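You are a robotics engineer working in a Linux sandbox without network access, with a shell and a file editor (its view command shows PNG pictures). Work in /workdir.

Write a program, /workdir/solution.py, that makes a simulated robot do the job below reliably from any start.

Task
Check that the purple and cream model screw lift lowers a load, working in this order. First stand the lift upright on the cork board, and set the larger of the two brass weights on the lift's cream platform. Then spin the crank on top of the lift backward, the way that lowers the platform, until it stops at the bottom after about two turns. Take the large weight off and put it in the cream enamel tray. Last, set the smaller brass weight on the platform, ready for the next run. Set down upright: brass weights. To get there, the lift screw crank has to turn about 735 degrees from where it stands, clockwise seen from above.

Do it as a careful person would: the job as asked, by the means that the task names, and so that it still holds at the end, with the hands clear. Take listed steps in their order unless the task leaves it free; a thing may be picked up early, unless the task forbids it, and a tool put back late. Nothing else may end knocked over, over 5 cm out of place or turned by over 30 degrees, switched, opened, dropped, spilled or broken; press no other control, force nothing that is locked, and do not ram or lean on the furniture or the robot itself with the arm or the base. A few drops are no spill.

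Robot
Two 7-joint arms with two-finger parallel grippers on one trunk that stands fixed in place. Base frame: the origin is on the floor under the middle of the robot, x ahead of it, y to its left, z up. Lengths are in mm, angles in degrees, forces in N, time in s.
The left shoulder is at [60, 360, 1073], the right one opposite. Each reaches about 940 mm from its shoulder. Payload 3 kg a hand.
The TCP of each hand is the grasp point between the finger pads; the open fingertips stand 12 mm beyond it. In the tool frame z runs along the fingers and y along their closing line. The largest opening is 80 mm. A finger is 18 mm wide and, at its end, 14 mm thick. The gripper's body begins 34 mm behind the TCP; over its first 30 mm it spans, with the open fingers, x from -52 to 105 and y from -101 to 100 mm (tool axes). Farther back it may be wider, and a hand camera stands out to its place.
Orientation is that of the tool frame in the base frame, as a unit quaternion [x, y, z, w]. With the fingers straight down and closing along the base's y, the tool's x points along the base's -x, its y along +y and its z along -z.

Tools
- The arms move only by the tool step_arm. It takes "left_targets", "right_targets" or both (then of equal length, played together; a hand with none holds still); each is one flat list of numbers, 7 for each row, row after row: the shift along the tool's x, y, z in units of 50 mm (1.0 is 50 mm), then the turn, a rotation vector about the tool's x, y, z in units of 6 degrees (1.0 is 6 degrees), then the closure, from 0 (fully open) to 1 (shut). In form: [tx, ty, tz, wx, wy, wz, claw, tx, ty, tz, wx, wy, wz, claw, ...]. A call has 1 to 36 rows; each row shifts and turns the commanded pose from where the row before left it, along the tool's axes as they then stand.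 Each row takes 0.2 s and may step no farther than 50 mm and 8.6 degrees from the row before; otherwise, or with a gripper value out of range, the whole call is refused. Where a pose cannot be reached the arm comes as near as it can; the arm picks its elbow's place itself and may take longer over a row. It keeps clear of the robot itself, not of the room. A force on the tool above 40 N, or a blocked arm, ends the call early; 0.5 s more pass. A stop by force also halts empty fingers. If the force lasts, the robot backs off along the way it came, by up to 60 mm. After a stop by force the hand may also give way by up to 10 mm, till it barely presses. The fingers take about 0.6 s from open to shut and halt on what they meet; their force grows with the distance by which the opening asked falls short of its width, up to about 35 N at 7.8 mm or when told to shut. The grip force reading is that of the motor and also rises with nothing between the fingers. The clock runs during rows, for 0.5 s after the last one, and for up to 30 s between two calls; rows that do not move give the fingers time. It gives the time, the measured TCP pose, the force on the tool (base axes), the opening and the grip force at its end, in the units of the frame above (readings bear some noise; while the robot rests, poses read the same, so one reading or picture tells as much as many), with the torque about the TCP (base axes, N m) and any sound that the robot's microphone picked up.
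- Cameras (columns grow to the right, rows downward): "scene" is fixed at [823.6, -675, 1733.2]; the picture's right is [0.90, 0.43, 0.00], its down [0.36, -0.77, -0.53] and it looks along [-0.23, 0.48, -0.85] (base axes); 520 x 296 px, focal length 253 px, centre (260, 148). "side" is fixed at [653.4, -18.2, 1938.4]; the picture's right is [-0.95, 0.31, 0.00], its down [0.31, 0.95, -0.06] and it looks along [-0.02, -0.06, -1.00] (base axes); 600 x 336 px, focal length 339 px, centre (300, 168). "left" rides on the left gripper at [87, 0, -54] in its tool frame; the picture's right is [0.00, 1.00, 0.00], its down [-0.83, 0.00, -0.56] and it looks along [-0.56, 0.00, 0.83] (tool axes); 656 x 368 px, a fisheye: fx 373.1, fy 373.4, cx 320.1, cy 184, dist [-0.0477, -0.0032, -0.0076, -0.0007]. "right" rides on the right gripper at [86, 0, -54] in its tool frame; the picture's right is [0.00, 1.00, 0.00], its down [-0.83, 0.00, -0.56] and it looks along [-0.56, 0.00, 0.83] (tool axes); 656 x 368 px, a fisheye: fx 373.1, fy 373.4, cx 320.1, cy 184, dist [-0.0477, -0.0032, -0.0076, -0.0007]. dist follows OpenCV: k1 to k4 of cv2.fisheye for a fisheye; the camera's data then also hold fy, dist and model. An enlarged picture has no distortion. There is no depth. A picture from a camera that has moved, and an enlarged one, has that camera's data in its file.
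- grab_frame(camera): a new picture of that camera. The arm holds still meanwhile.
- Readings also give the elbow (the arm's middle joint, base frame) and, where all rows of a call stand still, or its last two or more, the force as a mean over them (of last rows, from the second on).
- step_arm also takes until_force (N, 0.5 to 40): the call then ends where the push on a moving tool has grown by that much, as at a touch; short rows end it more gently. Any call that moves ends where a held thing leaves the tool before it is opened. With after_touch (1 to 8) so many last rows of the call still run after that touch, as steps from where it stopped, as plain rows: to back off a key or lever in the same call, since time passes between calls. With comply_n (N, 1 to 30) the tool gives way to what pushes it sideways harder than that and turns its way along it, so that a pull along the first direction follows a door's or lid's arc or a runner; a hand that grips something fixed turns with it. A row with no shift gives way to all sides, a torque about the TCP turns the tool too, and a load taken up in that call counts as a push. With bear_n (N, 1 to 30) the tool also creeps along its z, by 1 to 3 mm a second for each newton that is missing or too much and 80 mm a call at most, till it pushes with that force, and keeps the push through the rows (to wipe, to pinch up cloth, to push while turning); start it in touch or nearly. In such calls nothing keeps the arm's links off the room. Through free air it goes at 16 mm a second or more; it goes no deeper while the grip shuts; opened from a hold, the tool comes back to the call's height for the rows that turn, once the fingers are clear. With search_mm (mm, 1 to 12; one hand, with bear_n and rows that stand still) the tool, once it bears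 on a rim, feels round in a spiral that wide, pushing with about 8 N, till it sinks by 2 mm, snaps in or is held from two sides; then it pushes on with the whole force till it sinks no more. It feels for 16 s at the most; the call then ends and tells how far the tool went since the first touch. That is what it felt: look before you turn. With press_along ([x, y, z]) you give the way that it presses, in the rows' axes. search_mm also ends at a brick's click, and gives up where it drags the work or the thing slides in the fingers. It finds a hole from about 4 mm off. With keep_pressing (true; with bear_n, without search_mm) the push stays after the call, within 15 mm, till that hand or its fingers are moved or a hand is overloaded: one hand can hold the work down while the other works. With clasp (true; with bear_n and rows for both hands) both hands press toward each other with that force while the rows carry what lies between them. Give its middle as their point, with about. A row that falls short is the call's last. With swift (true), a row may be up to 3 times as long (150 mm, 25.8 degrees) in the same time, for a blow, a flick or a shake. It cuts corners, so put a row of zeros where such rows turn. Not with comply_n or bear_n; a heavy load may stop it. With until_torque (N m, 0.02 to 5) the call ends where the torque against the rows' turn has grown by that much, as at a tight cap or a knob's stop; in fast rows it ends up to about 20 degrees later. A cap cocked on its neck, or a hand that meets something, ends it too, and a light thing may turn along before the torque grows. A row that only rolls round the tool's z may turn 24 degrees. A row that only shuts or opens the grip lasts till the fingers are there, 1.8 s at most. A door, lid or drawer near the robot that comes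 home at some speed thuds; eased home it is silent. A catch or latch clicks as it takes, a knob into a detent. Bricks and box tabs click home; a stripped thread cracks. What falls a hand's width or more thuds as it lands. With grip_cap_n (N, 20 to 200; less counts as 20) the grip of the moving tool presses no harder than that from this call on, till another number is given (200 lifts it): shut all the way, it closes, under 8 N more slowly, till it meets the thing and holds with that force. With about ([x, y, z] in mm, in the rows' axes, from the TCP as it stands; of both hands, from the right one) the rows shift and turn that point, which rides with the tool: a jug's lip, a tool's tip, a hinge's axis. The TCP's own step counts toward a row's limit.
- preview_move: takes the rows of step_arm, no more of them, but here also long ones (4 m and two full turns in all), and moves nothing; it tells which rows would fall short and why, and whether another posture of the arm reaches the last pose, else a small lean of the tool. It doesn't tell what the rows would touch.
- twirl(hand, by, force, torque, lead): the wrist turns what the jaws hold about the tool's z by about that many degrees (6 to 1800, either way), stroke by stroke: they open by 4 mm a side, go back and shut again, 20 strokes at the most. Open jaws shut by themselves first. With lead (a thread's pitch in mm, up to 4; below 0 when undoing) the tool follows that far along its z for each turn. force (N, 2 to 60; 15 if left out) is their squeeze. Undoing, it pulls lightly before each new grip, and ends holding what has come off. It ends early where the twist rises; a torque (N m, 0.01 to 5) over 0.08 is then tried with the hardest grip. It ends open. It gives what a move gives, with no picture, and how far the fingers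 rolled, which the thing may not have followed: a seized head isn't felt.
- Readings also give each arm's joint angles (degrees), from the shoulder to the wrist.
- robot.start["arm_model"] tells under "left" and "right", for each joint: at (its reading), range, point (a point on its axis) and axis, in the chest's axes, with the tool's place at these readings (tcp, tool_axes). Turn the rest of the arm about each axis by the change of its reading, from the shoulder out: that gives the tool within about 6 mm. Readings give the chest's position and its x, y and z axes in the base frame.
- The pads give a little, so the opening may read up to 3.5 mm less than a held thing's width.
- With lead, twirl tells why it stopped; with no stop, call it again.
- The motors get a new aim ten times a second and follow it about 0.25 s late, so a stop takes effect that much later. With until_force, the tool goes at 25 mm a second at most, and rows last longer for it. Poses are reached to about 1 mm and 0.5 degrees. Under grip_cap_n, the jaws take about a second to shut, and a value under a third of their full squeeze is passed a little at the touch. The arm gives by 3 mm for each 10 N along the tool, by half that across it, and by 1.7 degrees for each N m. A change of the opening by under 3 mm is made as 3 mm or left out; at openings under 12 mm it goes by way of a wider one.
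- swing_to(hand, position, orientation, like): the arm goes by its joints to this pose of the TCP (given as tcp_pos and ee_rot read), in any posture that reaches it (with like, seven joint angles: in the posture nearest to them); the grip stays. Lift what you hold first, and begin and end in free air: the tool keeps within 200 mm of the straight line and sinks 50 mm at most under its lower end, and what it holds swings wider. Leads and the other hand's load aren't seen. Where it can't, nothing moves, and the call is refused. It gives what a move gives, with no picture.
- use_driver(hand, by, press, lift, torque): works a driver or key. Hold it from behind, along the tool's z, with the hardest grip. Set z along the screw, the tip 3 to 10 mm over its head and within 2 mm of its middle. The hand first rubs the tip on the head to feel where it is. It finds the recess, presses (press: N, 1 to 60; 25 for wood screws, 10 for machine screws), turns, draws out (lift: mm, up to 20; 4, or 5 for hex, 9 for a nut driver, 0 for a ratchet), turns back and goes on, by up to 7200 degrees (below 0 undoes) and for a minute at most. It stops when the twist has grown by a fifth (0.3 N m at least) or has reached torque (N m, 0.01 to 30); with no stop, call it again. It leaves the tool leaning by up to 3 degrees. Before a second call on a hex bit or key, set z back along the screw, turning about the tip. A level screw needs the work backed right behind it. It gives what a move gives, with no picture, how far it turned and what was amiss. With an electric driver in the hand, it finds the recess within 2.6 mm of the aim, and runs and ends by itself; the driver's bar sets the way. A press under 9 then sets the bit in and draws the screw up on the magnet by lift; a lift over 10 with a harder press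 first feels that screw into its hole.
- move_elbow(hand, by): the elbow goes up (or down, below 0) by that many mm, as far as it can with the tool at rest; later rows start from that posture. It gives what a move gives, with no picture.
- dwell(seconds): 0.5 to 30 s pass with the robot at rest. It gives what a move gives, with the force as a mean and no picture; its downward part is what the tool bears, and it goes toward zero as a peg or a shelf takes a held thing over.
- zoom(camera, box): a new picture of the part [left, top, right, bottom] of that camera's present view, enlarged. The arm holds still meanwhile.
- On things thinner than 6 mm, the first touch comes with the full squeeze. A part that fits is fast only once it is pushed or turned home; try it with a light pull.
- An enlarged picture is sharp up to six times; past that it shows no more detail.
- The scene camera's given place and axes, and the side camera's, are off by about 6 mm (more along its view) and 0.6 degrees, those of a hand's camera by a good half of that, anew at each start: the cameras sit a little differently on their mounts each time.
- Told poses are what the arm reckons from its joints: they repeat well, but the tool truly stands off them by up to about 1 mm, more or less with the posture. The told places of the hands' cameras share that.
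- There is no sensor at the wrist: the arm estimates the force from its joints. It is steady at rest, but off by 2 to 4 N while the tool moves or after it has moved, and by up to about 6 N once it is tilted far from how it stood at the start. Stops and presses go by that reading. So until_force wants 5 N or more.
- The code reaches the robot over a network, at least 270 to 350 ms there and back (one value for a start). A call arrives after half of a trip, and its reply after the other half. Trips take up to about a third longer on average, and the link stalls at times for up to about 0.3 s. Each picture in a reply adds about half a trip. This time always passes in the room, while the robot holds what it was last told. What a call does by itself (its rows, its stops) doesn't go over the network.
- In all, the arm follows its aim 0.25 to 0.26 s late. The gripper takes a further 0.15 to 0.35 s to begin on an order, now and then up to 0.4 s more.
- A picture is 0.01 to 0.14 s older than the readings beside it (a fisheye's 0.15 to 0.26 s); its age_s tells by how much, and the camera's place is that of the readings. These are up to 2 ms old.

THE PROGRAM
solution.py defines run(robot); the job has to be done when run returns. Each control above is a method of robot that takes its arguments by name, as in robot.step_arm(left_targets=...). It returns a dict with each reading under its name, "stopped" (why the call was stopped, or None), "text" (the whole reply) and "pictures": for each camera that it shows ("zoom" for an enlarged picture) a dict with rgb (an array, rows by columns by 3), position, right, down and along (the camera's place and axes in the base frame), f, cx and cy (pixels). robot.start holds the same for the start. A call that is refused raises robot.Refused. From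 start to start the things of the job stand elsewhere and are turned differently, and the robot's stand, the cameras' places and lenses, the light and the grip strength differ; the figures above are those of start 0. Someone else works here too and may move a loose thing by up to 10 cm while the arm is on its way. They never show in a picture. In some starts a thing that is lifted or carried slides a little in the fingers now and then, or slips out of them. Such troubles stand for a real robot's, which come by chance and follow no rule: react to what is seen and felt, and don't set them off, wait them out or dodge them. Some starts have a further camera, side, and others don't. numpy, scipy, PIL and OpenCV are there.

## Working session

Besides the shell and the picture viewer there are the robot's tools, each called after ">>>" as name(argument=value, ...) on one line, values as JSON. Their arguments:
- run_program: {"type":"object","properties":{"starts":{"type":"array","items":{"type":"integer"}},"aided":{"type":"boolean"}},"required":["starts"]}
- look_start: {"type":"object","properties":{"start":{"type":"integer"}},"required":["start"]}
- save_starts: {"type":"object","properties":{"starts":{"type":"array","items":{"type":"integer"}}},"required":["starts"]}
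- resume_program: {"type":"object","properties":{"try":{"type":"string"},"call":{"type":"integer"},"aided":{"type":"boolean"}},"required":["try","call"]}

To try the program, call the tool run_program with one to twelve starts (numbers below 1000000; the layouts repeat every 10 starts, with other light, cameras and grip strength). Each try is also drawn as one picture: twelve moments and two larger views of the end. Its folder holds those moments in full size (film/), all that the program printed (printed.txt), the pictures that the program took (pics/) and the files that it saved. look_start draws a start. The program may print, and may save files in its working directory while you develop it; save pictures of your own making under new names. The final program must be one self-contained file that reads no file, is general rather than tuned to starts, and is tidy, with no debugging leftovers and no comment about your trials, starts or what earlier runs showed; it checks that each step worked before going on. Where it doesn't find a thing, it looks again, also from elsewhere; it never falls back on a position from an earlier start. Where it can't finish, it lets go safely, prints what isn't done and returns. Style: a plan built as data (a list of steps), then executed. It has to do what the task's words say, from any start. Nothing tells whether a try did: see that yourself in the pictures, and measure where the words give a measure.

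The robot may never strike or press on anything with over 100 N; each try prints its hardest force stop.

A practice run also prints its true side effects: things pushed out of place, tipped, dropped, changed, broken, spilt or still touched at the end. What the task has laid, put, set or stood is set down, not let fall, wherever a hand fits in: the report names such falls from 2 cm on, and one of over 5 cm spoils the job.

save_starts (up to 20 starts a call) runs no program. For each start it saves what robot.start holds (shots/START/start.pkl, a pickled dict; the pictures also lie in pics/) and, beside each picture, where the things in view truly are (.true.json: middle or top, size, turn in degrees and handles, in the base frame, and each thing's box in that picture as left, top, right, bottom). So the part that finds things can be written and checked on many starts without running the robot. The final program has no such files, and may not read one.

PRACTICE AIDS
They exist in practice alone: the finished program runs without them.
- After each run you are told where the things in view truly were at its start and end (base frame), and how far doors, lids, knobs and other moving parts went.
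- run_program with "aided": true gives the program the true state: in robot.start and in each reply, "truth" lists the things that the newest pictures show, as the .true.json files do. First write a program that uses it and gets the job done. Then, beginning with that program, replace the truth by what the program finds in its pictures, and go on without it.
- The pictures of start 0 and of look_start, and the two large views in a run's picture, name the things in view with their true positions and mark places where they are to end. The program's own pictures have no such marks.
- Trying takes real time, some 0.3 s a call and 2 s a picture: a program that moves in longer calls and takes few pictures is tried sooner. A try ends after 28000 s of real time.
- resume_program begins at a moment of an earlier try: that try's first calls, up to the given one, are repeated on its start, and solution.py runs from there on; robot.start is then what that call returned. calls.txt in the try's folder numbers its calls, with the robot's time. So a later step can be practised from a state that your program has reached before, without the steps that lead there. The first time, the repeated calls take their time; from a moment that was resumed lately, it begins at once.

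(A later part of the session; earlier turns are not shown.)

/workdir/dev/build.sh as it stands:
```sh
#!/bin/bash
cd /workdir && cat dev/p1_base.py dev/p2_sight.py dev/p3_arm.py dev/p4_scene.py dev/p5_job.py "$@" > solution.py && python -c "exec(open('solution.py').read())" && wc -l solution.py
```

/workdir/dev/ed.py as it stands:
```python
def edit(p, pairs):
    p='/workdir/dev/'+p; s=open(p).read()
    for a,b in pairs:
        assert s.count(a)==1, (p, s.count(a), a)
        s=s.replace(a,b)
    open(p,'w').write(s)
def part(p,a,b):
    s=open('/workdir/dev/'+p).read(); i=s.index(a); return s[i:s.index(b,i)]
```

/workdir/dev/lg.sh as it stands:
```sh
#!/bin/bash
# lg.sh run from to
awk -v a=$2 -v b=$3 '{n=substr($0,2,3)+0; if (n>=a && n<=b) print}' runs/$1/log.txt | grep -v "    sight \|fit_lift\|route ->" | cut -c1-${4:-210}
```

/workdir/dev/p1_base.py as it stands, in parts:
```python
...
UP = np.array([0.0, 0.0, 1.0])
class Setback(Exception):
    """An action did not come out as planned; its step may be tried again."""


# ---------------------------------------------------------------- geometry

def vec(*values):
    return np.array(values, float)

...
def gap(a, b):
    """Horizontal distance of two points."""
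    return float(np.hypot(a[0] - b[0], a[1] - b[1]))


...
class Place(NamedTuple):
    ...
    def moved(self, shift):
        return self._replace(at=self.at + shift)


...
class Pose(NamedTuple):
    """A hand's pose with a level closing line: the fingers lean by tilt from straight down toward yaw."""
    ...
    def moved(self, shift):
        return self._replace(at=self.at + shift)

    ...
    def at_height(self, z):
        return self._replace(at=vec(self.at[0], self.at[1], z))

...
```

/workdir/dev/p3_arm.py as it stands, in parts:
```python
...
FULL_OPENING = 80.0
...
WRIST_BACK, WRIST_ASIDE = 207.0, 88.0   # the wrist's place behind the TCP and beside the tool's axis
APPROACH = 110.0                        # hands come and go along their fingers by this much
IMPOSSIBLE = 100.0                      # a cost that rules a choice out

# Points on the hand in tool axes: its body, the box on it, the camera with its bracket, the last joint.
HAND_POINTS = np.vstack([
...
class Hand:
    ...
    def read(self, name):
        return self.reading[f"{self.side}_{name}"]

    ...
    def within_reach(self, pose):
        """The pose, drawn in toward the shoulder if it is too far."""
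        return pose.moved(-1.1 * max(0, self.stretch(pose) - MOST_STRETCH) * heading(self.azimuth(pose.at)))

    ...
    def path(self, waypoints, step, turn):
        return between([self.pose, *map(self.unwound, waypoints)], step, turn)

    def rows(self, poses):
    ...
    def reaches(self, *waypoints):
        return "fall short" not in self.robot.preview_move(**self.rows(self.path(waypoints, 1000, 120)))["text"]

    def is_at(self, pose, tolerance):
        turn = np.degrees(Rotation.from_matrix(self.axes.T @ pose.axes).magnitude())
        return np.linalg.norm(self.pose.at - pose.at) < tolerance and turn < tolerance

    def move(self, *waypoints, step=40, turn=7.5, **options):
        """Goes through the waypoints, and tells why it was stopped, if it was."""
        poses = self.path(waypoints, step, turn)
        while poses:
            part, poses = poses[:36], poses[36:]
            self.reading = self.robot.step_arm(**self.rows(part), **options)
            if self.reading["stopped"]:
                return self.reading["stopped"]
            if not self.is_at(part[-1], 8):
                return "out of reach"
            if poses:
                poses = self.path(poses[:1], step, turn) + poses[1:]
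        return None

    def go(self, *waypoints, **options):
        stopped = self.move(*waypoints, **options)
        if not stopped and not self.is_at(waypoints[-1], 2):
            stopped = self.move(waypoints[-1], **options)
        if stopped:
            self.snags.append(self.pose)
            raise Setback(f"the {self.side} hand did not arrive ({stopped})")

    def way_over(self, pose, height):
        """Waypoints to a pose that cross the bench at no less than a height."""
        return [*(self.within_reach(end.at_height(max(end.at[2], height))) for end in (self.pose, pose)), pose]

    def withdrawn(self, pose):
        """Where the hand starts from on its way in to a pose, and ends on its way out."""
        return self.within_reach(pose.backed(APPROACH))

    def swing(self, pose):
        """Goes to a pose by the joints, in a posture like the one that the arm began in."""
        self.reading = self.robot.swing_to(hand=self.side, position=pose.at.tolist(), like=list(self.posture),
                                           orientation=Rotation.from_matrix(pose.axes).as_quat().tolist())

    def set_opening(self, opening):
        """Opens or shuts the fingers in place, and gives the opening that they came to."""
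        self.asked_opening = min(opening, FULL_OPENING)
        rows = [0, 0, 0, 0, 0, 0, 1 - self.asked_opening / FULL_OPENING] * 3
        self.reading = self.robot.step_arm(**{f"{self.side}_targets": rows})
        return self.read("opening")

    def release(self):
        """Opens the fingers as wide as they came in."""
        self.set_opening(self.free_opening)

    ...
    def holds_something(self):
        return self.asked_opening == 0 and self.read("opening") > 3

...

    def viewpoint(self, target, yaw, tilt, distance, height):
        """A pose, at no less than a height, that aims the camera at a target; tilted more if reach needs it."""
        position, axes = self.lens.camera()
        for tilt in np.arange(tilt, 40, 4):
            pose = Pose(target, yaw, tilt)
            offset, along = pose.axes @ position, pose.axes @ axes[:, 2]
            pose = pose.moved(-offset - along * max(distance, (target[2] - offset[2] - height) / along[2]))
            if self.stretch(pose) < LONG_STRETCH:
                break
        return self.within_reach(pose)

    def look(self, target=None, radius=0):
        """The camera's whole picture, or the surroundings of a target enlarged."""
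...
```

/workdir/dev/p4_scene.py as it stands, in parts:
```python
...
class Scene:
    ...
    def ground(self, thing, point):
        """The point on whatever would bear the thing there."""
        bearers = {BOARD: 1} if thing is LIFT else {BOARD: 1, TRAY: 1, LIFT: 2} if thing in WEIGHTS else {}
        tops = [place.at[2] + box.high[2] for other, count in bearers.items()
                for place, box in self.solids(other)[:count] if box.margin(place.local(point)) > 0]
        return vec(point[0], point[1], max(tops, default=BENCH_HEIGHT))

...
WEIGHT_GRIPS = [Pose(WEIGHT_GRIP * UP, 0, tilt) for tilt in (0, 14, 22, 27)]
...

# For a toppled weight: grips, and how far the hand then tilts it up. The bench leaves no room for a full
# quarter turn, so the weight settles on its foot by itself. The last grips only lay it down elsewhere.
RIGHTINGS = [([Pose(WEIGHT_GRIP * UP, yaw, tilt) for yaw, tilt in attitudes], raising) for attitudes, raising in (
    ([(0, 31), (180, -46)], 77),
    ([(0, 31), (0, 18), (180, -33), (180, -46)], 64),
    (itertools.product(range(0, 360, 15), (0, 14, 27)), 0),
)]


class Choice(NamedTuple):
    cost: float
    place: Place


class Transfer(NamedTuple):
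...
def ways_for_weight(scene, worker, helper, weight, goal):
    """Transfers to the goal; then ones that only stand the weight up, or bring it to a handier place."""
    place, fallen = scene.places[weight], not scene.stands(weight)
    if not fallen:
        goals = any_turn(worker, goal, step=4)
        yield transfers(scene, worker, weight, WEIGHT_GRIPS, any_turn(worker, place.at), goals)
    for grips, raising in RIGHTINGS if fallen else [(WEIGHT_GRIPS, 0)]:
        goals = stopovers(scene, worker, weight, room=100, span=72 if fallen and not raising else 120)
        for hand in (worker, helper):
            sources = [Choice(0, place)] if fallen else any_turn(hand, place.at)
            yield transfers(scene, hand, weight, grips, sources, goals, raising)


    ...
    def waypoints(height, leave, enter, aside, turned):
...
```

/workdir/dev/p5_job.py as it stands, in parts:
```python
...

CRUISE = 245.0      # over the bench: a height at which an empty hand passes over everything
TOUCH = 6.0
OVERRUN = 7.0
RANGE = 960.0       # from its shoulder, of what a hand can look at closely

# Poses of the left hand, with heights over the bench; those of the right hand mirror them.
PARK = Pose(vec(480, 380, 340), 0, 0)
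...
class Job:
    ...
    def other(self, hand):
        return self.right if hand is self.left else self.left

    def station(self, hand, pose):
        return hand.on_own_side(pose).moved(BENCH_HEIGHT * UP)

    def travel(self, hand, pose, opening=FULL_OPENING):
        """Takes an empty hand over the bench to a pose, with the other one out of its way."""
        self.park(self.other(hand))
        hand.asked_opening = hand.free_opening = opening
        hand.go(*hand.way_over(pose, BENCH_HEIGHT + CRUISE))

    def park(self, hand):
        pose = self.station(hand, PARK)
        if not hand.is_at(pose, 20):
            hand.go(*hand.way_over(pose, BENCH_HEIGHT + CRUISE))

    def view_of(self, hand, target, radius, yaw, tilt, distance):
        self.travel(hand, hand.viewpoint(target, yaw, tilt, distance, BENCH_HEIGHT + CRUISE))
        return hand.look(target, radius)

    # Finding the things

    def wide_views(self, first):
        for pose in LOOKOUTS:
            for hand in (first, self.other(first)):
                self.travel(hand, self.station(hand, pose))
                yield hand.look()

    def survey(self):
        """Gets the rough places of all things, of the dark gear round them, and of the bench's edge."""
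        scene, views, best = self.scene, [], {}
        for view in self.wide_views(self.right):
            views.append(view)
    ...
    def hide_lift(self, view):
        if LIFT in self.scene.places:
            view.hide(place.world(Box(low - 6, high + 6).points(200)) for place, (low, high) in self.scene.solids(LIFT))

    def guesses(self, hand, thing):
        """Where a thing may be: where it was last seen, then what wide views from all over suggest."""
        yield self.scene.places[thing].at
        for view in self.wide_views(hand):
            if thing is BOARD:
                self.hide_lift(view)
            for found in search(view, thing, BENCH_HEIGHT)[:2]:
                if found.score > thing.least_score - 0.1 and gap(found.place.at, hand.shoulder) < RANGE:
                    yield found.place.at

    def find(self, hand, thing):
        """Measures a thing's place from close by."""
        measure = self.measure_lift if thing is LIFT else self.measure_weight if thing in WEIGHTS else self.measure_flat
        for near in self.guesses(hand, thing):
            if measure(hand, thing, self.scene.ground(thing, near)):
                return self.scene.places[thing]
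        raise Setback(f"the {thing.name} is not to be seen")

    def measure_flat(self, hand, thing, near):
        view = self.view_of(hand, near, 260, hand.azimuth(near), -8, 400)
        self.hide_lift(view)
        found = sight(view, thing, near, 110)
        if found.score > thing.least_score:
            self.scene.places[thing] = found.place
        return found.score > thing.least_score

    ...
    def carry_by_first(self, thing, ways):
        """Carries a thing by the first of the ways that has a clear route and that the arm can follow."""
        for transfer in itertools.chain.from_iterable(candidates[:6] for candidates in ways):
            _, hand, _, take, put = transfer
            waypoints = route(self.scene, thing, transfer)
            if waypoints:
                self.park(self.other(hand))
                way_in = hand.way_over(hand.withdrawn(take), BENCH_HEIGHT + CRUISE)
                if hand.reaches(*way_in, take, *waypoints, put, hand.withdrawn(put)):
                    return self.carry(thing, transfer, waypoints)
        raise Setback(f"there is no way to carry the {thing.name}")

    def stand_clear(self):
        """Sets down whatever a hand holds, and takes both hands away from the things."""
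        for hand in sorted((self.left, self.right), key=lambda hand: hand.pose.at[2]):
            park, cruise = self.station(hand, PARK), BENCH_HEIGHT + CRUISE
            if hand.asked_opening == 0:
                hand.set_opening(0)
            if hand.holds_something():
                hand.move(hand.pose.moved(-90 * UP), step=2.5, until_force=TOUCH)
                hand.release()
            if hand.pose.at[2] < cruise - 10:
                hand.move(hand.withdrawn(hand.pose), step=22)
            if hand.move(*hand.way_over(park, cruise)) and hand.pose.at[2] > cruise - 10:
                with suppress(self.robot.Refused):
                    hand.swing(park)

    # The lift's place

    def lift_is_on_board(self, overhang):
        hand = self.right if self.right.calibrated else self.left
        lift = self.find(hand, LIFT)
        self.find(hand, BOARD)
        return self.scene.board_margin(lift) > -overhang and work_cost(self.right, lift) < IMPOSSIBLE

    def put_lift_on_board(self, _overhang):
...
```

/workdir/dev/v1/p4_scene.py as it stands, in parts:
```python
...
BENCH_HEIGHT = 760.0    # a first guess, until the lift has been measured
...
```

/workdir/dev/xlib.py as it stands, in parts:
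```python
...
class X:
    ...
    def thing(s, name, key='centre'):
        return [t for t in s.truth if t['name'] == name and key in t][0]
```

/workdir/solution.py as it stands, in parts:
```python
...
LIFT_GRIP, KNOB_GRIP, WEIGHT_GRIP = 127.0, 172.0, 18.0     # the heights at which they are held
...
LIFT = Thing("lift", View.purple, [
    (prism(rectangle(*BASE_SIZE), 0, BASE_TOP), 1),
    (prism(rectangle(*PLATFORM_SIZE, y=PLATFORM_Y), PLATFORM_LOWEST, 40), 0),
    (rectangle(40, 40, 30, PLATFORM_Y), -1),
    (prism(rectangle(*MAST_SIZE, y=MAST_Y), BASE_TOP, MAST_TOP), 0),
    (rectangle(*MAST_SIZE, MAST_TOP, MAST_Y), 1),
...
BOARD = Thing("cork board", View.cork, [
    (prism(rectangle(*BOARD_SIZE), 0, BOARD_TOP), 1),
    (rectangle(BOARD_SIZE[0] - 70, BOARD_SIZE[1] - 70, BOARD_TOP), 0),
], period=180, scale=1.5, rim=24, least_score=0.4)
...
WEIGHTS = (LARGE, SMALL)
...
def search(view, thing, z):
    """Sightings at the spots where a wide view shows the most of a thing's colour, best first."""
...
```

```bash
cd /workdir; grep -c swing runs/010*/calls.txt runs/009*/calls.txt; grep -n swing runs/010_start129/calls.txt | head; dev/lg.sh 010_start126 70 100 | head -50
```

```text
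runs/010_start120/calls.txt:0
runs/010_start121/calls.txt:0
runs/010_start124/calls.txt:0
runs/010_start126/calls.txt:0
runs/010_start128/calls.txt:0
runs/010_start129/calls.txt:0
runs/009_start110/calls.txt:0
runs/009_start112/calls.txt:0
runs/009_start113/calls.txt:0
runs/009_start114/calls.txt:0
runs/009_start115/calls.txt:0
runs/009_start117/calls.txt:0
[ 70  135.1]   confirm large weight 0.65 [6. 0. 0.]
[ 71  137.6]    arm right 3 {} stop: - [611.5, -298.0, 778.0] F [0.0, -2.7, 0.2] o 31.9 J [ 18  32 -16 125 -83   6 117] 
[ 72  139.0]    TRUTH large brass weight [611.0, -298.0, 780.0] -> [612.0, -298.0, 802.0] 74.0 tilt 0
[ 73  139.0]   sag large weight 0.85 [0. 0. 0.]
[ 74  143.3]    TRUTH large brass weight [612.0, -298.0, 802.0] -> [665.0, -89.0, 807.0] 109.0 tilt 1
[ 74  143.3] INJECT ([664.7 -88.8 805.2] 5.3 26.8) edge
[ 75  145.2]    TRUTH large brass weight [665.0, -89.0, 807.0] -> [657.0, -90.0, 785.0] 109.0 tilt 24
[ 78  150.2]    arm right 3 {} stop: - [650.6, -89.2, 832.0] F [0.8, -1.9, 0.0] o 0.0 J [ 15  34   6 115 -62  10  73] 
[ 78  150.2] PRINT Setback in 'set the large weight on the platform': injected drop
[ 78  150.2] stand_clear 
[ 79  151.7]    arm right 3 {} stop: - [650.6, -89.2, 831.9] F [0.9, -1.9, -0.1] o 0.0 J [ 15  34   6 115 -62  10  73] 
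[ 85  164.2]   crank_travel -> 731.00 
[ 85  164.2]   find  right lift -> ([761.5 -12.6 768.4] -74.9) 
[ 89  171.9]   find  right large weight -> ([659.4 -89.5 760. ] 0.0) 2.4s
[ 89  171.9]   transfers -> [] 
[ 89  171.9]   transfers -> [] 
[ 89  171.9]   transfers -> [] 
[ 89  171.9] PRINT Setback in 'set the large weight on the platform': there is no way to carry the large weight
[ 89  171.9] stand_clear 
[ 93  182.3]   crank_travel -> 729.50 
[ 93  182.3]   find  right lift -> ([761.4 -13.1 768.3] -74.9) 
[ 97  189.0]   find  right large weight -> ([659.5 -89.5 760. ] 0.0) 2.5s
[ 97  189.0]   transfers -> [] 
[ 97  189.0]   transfers -> [] 
[ 97  189.0]   transfers -> [] 
[ 97  189.0] PRINT Setback in 'set the large weight on the platform': there is no way to carry the large weight
[ 97  189.0] stand_clear 
```

```bash
cd /workdir; cp -r dev/p?_*.py /tmp/ ; mkdir -p dev/v2; cp dev/p?_*.py dev/v2/; python - <<'E'
exec(open('dev/ed.py').read())
edit('p1_base.py', [('''its step may be tried again."""

''','''its step may be tried again."""


class OutOfReach(Setback):
    """A hand has stopped short of a pose, with nothing in its way."""

''')])
edit('p3_arm.py', [
(part('p3_arm.py','    def move(self','    def way_over'), '''    def move(self, *waypoints, step=40, turn=7.5, **options):
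        """Goes through the waypoints as far as it can, and tells why it was stopped, if it was."""
        poses = self.path(waypoints, step, turn)
        while poses:
            part, poses = poses[:36], poses[36:]
            self.reading = self.robot.step_arm(**self.rows(part), **options)
            if self.reading["stopped"] or not self.is_at(part[-1], 8):
                return self.reading["stopped"] or TOO_FAR
            if poses:
                poses = self.path(poses[:1], step, turn) + poses[1:]
        return None

    def go(self, *waypoints, **options):
        stopped = self.move(*waypoints, **options)
        if not stopped and not self.is_at(waypoints[-1], 2):
            stopped = self.move(waypoints[-1], **options)
        if stopped:
            self.snags.append(self.pose)
            raise (OutOfReach if stopped is TOO_FAR else Setback)(f"the {self.side} hand did not arrive ({stopped})")

'''),
('''IMPOSSIBLE = 100.0                      # a cost that rules a choice out
''','''IMPOSSIBLE = 100.0                      # a cost that rules a choice out
TOO_FAR = "out of reach"
'''),
(part('p3_arm.py','    def swing(self','    def set_opening'), '''    def twist(self):
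        """How far the upper arm has rolled since the start."""
        return abs(self.read("joint angles")[2] - self.posture[2])

    def swing(self, pose):
        """Goes to a pose by the joints, if it can, in a posture like the one that the arm began in."""
        with suppress(self.robot.Refused):
            self.reading = self.robot.swing_to(hand=self.side, position=pose.at.tolist(), like=list(self.posture),
                                               orientation=Rotation.from_matrix(pose.axes).as_quat().tolist())

'''),
])
edit('p4_scene.py', [
(part('p4_scene.py','# For a toppled weight: grips','class Choice'), '''# For a toppled weight: grips, and how far the hand then tilts it up. The bench leaves no room for a full
# quarter turn, so the weight settles on its foot by itself. The last grips only lay it down elsewhere.
RIGHTINGS = [([Pose(WEIGHT_GRIP * UP, yaw, tilt) for yaw, tilt in attitudes], raising) for attitudes, raising in (
    ([(0, 31), (180, -46)], 77),
    ([(0, 31), (0, 18), (180, -33), (180, -46)], 64),
    (itertools.product(range(0, 360, 15), (0, 14, 27)), 0),
)]
EDGE_RISE = 5.0     # a weight that leans on an edge is taken that much higher


'''),
('''    for grips, raising in RIGHTINGS if fallen else [(WEIGHT_GRIPS, 0)]:
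''','''    shifts = RIGHTINGS if fallen else [(WEIGHT_GRIPS, 0)]
    for grips, raising in [*shifts, ([grip.moved(EDGE_RISE * UP) for grip in shifts[-1][0]], 0)]:
'''),
])
edit('p5_job.py', [
(part('p5_job.py','    def travel(self','    # Finding the things'), '''    def travel(self, hand, pose, opening=FULL_OPENING):
        """Takes an empty hand over the bench to a pose, with the other one out of its way."""
        self.park(self.other(hand))
        if hand.twist() > 80:
            self.park(hand)
        hand.asked_opening = hand.free_opening = opening
        hand.go(*hand.way_over(pose, BENCH_HEIGHT + CRUISE))

    def park(self, hand):
        """Takes a hand aside, and untwists its arm."""
        pose = self.station(hand, PARK)
        if not hand.is_at(pose, 20):
            with suppress(OutOfReach):
                hand.go(*hand.way_over(pose, BENCH_HEIGHT + CRUISE))
        if hand.is_high() and (hand.twist() > 35 or not hand.is_at(pose, 20)):
            hand.swing(pose)

    def view_from(self, hand, pose, target=None, radius=0):
        """A view from a pose, or from as near to it as the hand gets."""
        with suppress(OutOfReach):
            self.travel(hand, pose)
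        return hand.look(target, radius)

    def view_of(self, hand, target, radius, yaw, tilt, distance):
        return self.view_from(hand, hand.viewpoint(target, yaw, tilt, distance), target, radius)

'''),
('''                self.travel(hand, self.station(hand, pose))
                yield hand.look()
''','''                yield self.view_from(hand, self.station(hand, pose))
'''),
(part('p5_job.py','    def guesses(self','    def measure_flat'), '''    def guesses(self, hand, thing):
        """Where a thing may be: where it was last seen, then what wide views from all over suggest."""
        yield self.scene.places[thing].at
        for view in self.wide_views(hand):
            if thing is BOARD:
                self.hide_lift(view)
            for found in search(view, thing, BENCH_HEIGHT)[:2]:
                if found.score > thing.least_score - 0.1:
                    yield found.place.at

    def find(self, hand, thing):
        """Measures a thing's place from close by: with that hand, or with the other one if only that gets there."""
        measure = self.measure_lift if thing is LIFT else self.measure_weight if thing in WEIGHTS else self.measure_flat
        for near in self.guesses(hand, thing):
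            hands = [each for each in (hand, self.other(hand)) if each.covers(near)]
            if hands and measure(hands[0], thing, self.scene.ground(thing, near)):
                return self.scene.places[thing]
        raise Setback(f"the {thing.name} is not to be seen")

'''),
(part('p5_job.py','    def stand_clear(self',"    # The lift's place"), '''    def stand_clear(self):
        """Sets down whatever a hand holds, and takes both hands away from the things."""
        for hand in sorted((self.left, self.right), key=lambda hand: hand.pose.at[2]):
            if hand.asked_opening == 0:
                hand.set_opening(0)
            if hand.holds_something():
                hand.move(hand.pose.moved(-90 * UP), step=2.5, until_force=TOUCH)
                hand.release()
            if not hand.is_high():
                hand.move(hand.withdrawn(hand.pose), step=22)
            with suppress(Setback):
                self.park(hand)

'''),
('''CRUISE = 245.0      # over the bench: a height at which an empty hand passes over everything
TOUCH = 6.0
OVERRUN = 7.0
RANGE = 960.0       # from its shoulder, of what a hand can look at closely
''','''TOUCH = 6.0         # the force that tells that a load has come to rest
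OVERRUN = 7.0       # how far the last stroke is aimed past the crank's stop
'''),
('hand.go(*hand.way_over(pose, BENCH_HEIGHT + CRUISE))\n\n    def park','hand.go(*hand.way_over(pose))\n\n    def park'),
('hand.go(*hand.way_over(pose, BENCH_HEIGHT + CRUISE))','hand.go(*hand.way_over(pose))'),
('''                way_in = hand.way_over(hand.withdrawn(take), BENCH_HEIGHT + CRUISE)
                if hand.reaches(*way_in, take, *waypoints, put, hand.withdrawn(put)):
''','''                if hand.reaches(*hand.way_over(hand.withdrawn(take)), take, *waypoints, put, hand.withdrawn(put)):
'''),
])
edit('p3_arm.py', [
('''APPROACH = 110.0                        # hands come and go along their fingers by this much
''','''APPROACH = 110.0                        # hands come and go along their fingers by this much
CRUISE = BENCH_HEIGHT + 245             # a height at which an empty hand passes over everything
RANGE, CROSSING = 1000.0, 200.0         # a hand sees things closely so far away, and so far past the middle
'''),
('''    def way_over(self, pose, height):
        """Waypoints to a pose that cross the bench at no less than a height."""
        return [*(self.within_reach(end.at_height(max(end.at[2], height))) for end in (self.pose, pose)), pose]
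''','''    def way_over(self, pose):
        """Waypoints to a pose that pass over everything."""
        return [*(self.within_reach(end.at_height(max(end.at[2], CRUISE))) for end in (self.pose, pose)), pose]

    def is_high(self):
        return self.pose.at[2] > CRUISE - 10
'''),
('''    def viewpoint(self, target, yaw, tilt, distance, height):
        """A pose, at no less than a height, that aims the camera at a target; tilted more if reach needs it."""
''','''    def covers(self, point):
        """Whether the hand can get a close look at a point."""
        return gap(point, self.shoulder) < RANGE and point[1] * np.sign(self.shoulder[1]) > -CROSSING

    def viewpoint(self, target, yaw, tilt, distance):
        """A pose, clear of all things, that aims the camera at a target; tilted more if reach needs it."""
'''),
('(target[2] - offset[2] - height) / along[2]','(target[2] - offset[2] - CRUISE) / along[2]'),
])
E
grep -n "CRUISE" dev/*.py | grep -v "^dev/p[0-9]" | head; dev/build.sh; awk 'length>120' solution.py
```

```text
1430 solution.py
```

```bash
cd /workdir; dev/build.sh dev/dbg.py
```

```text
1516 solution.py
```

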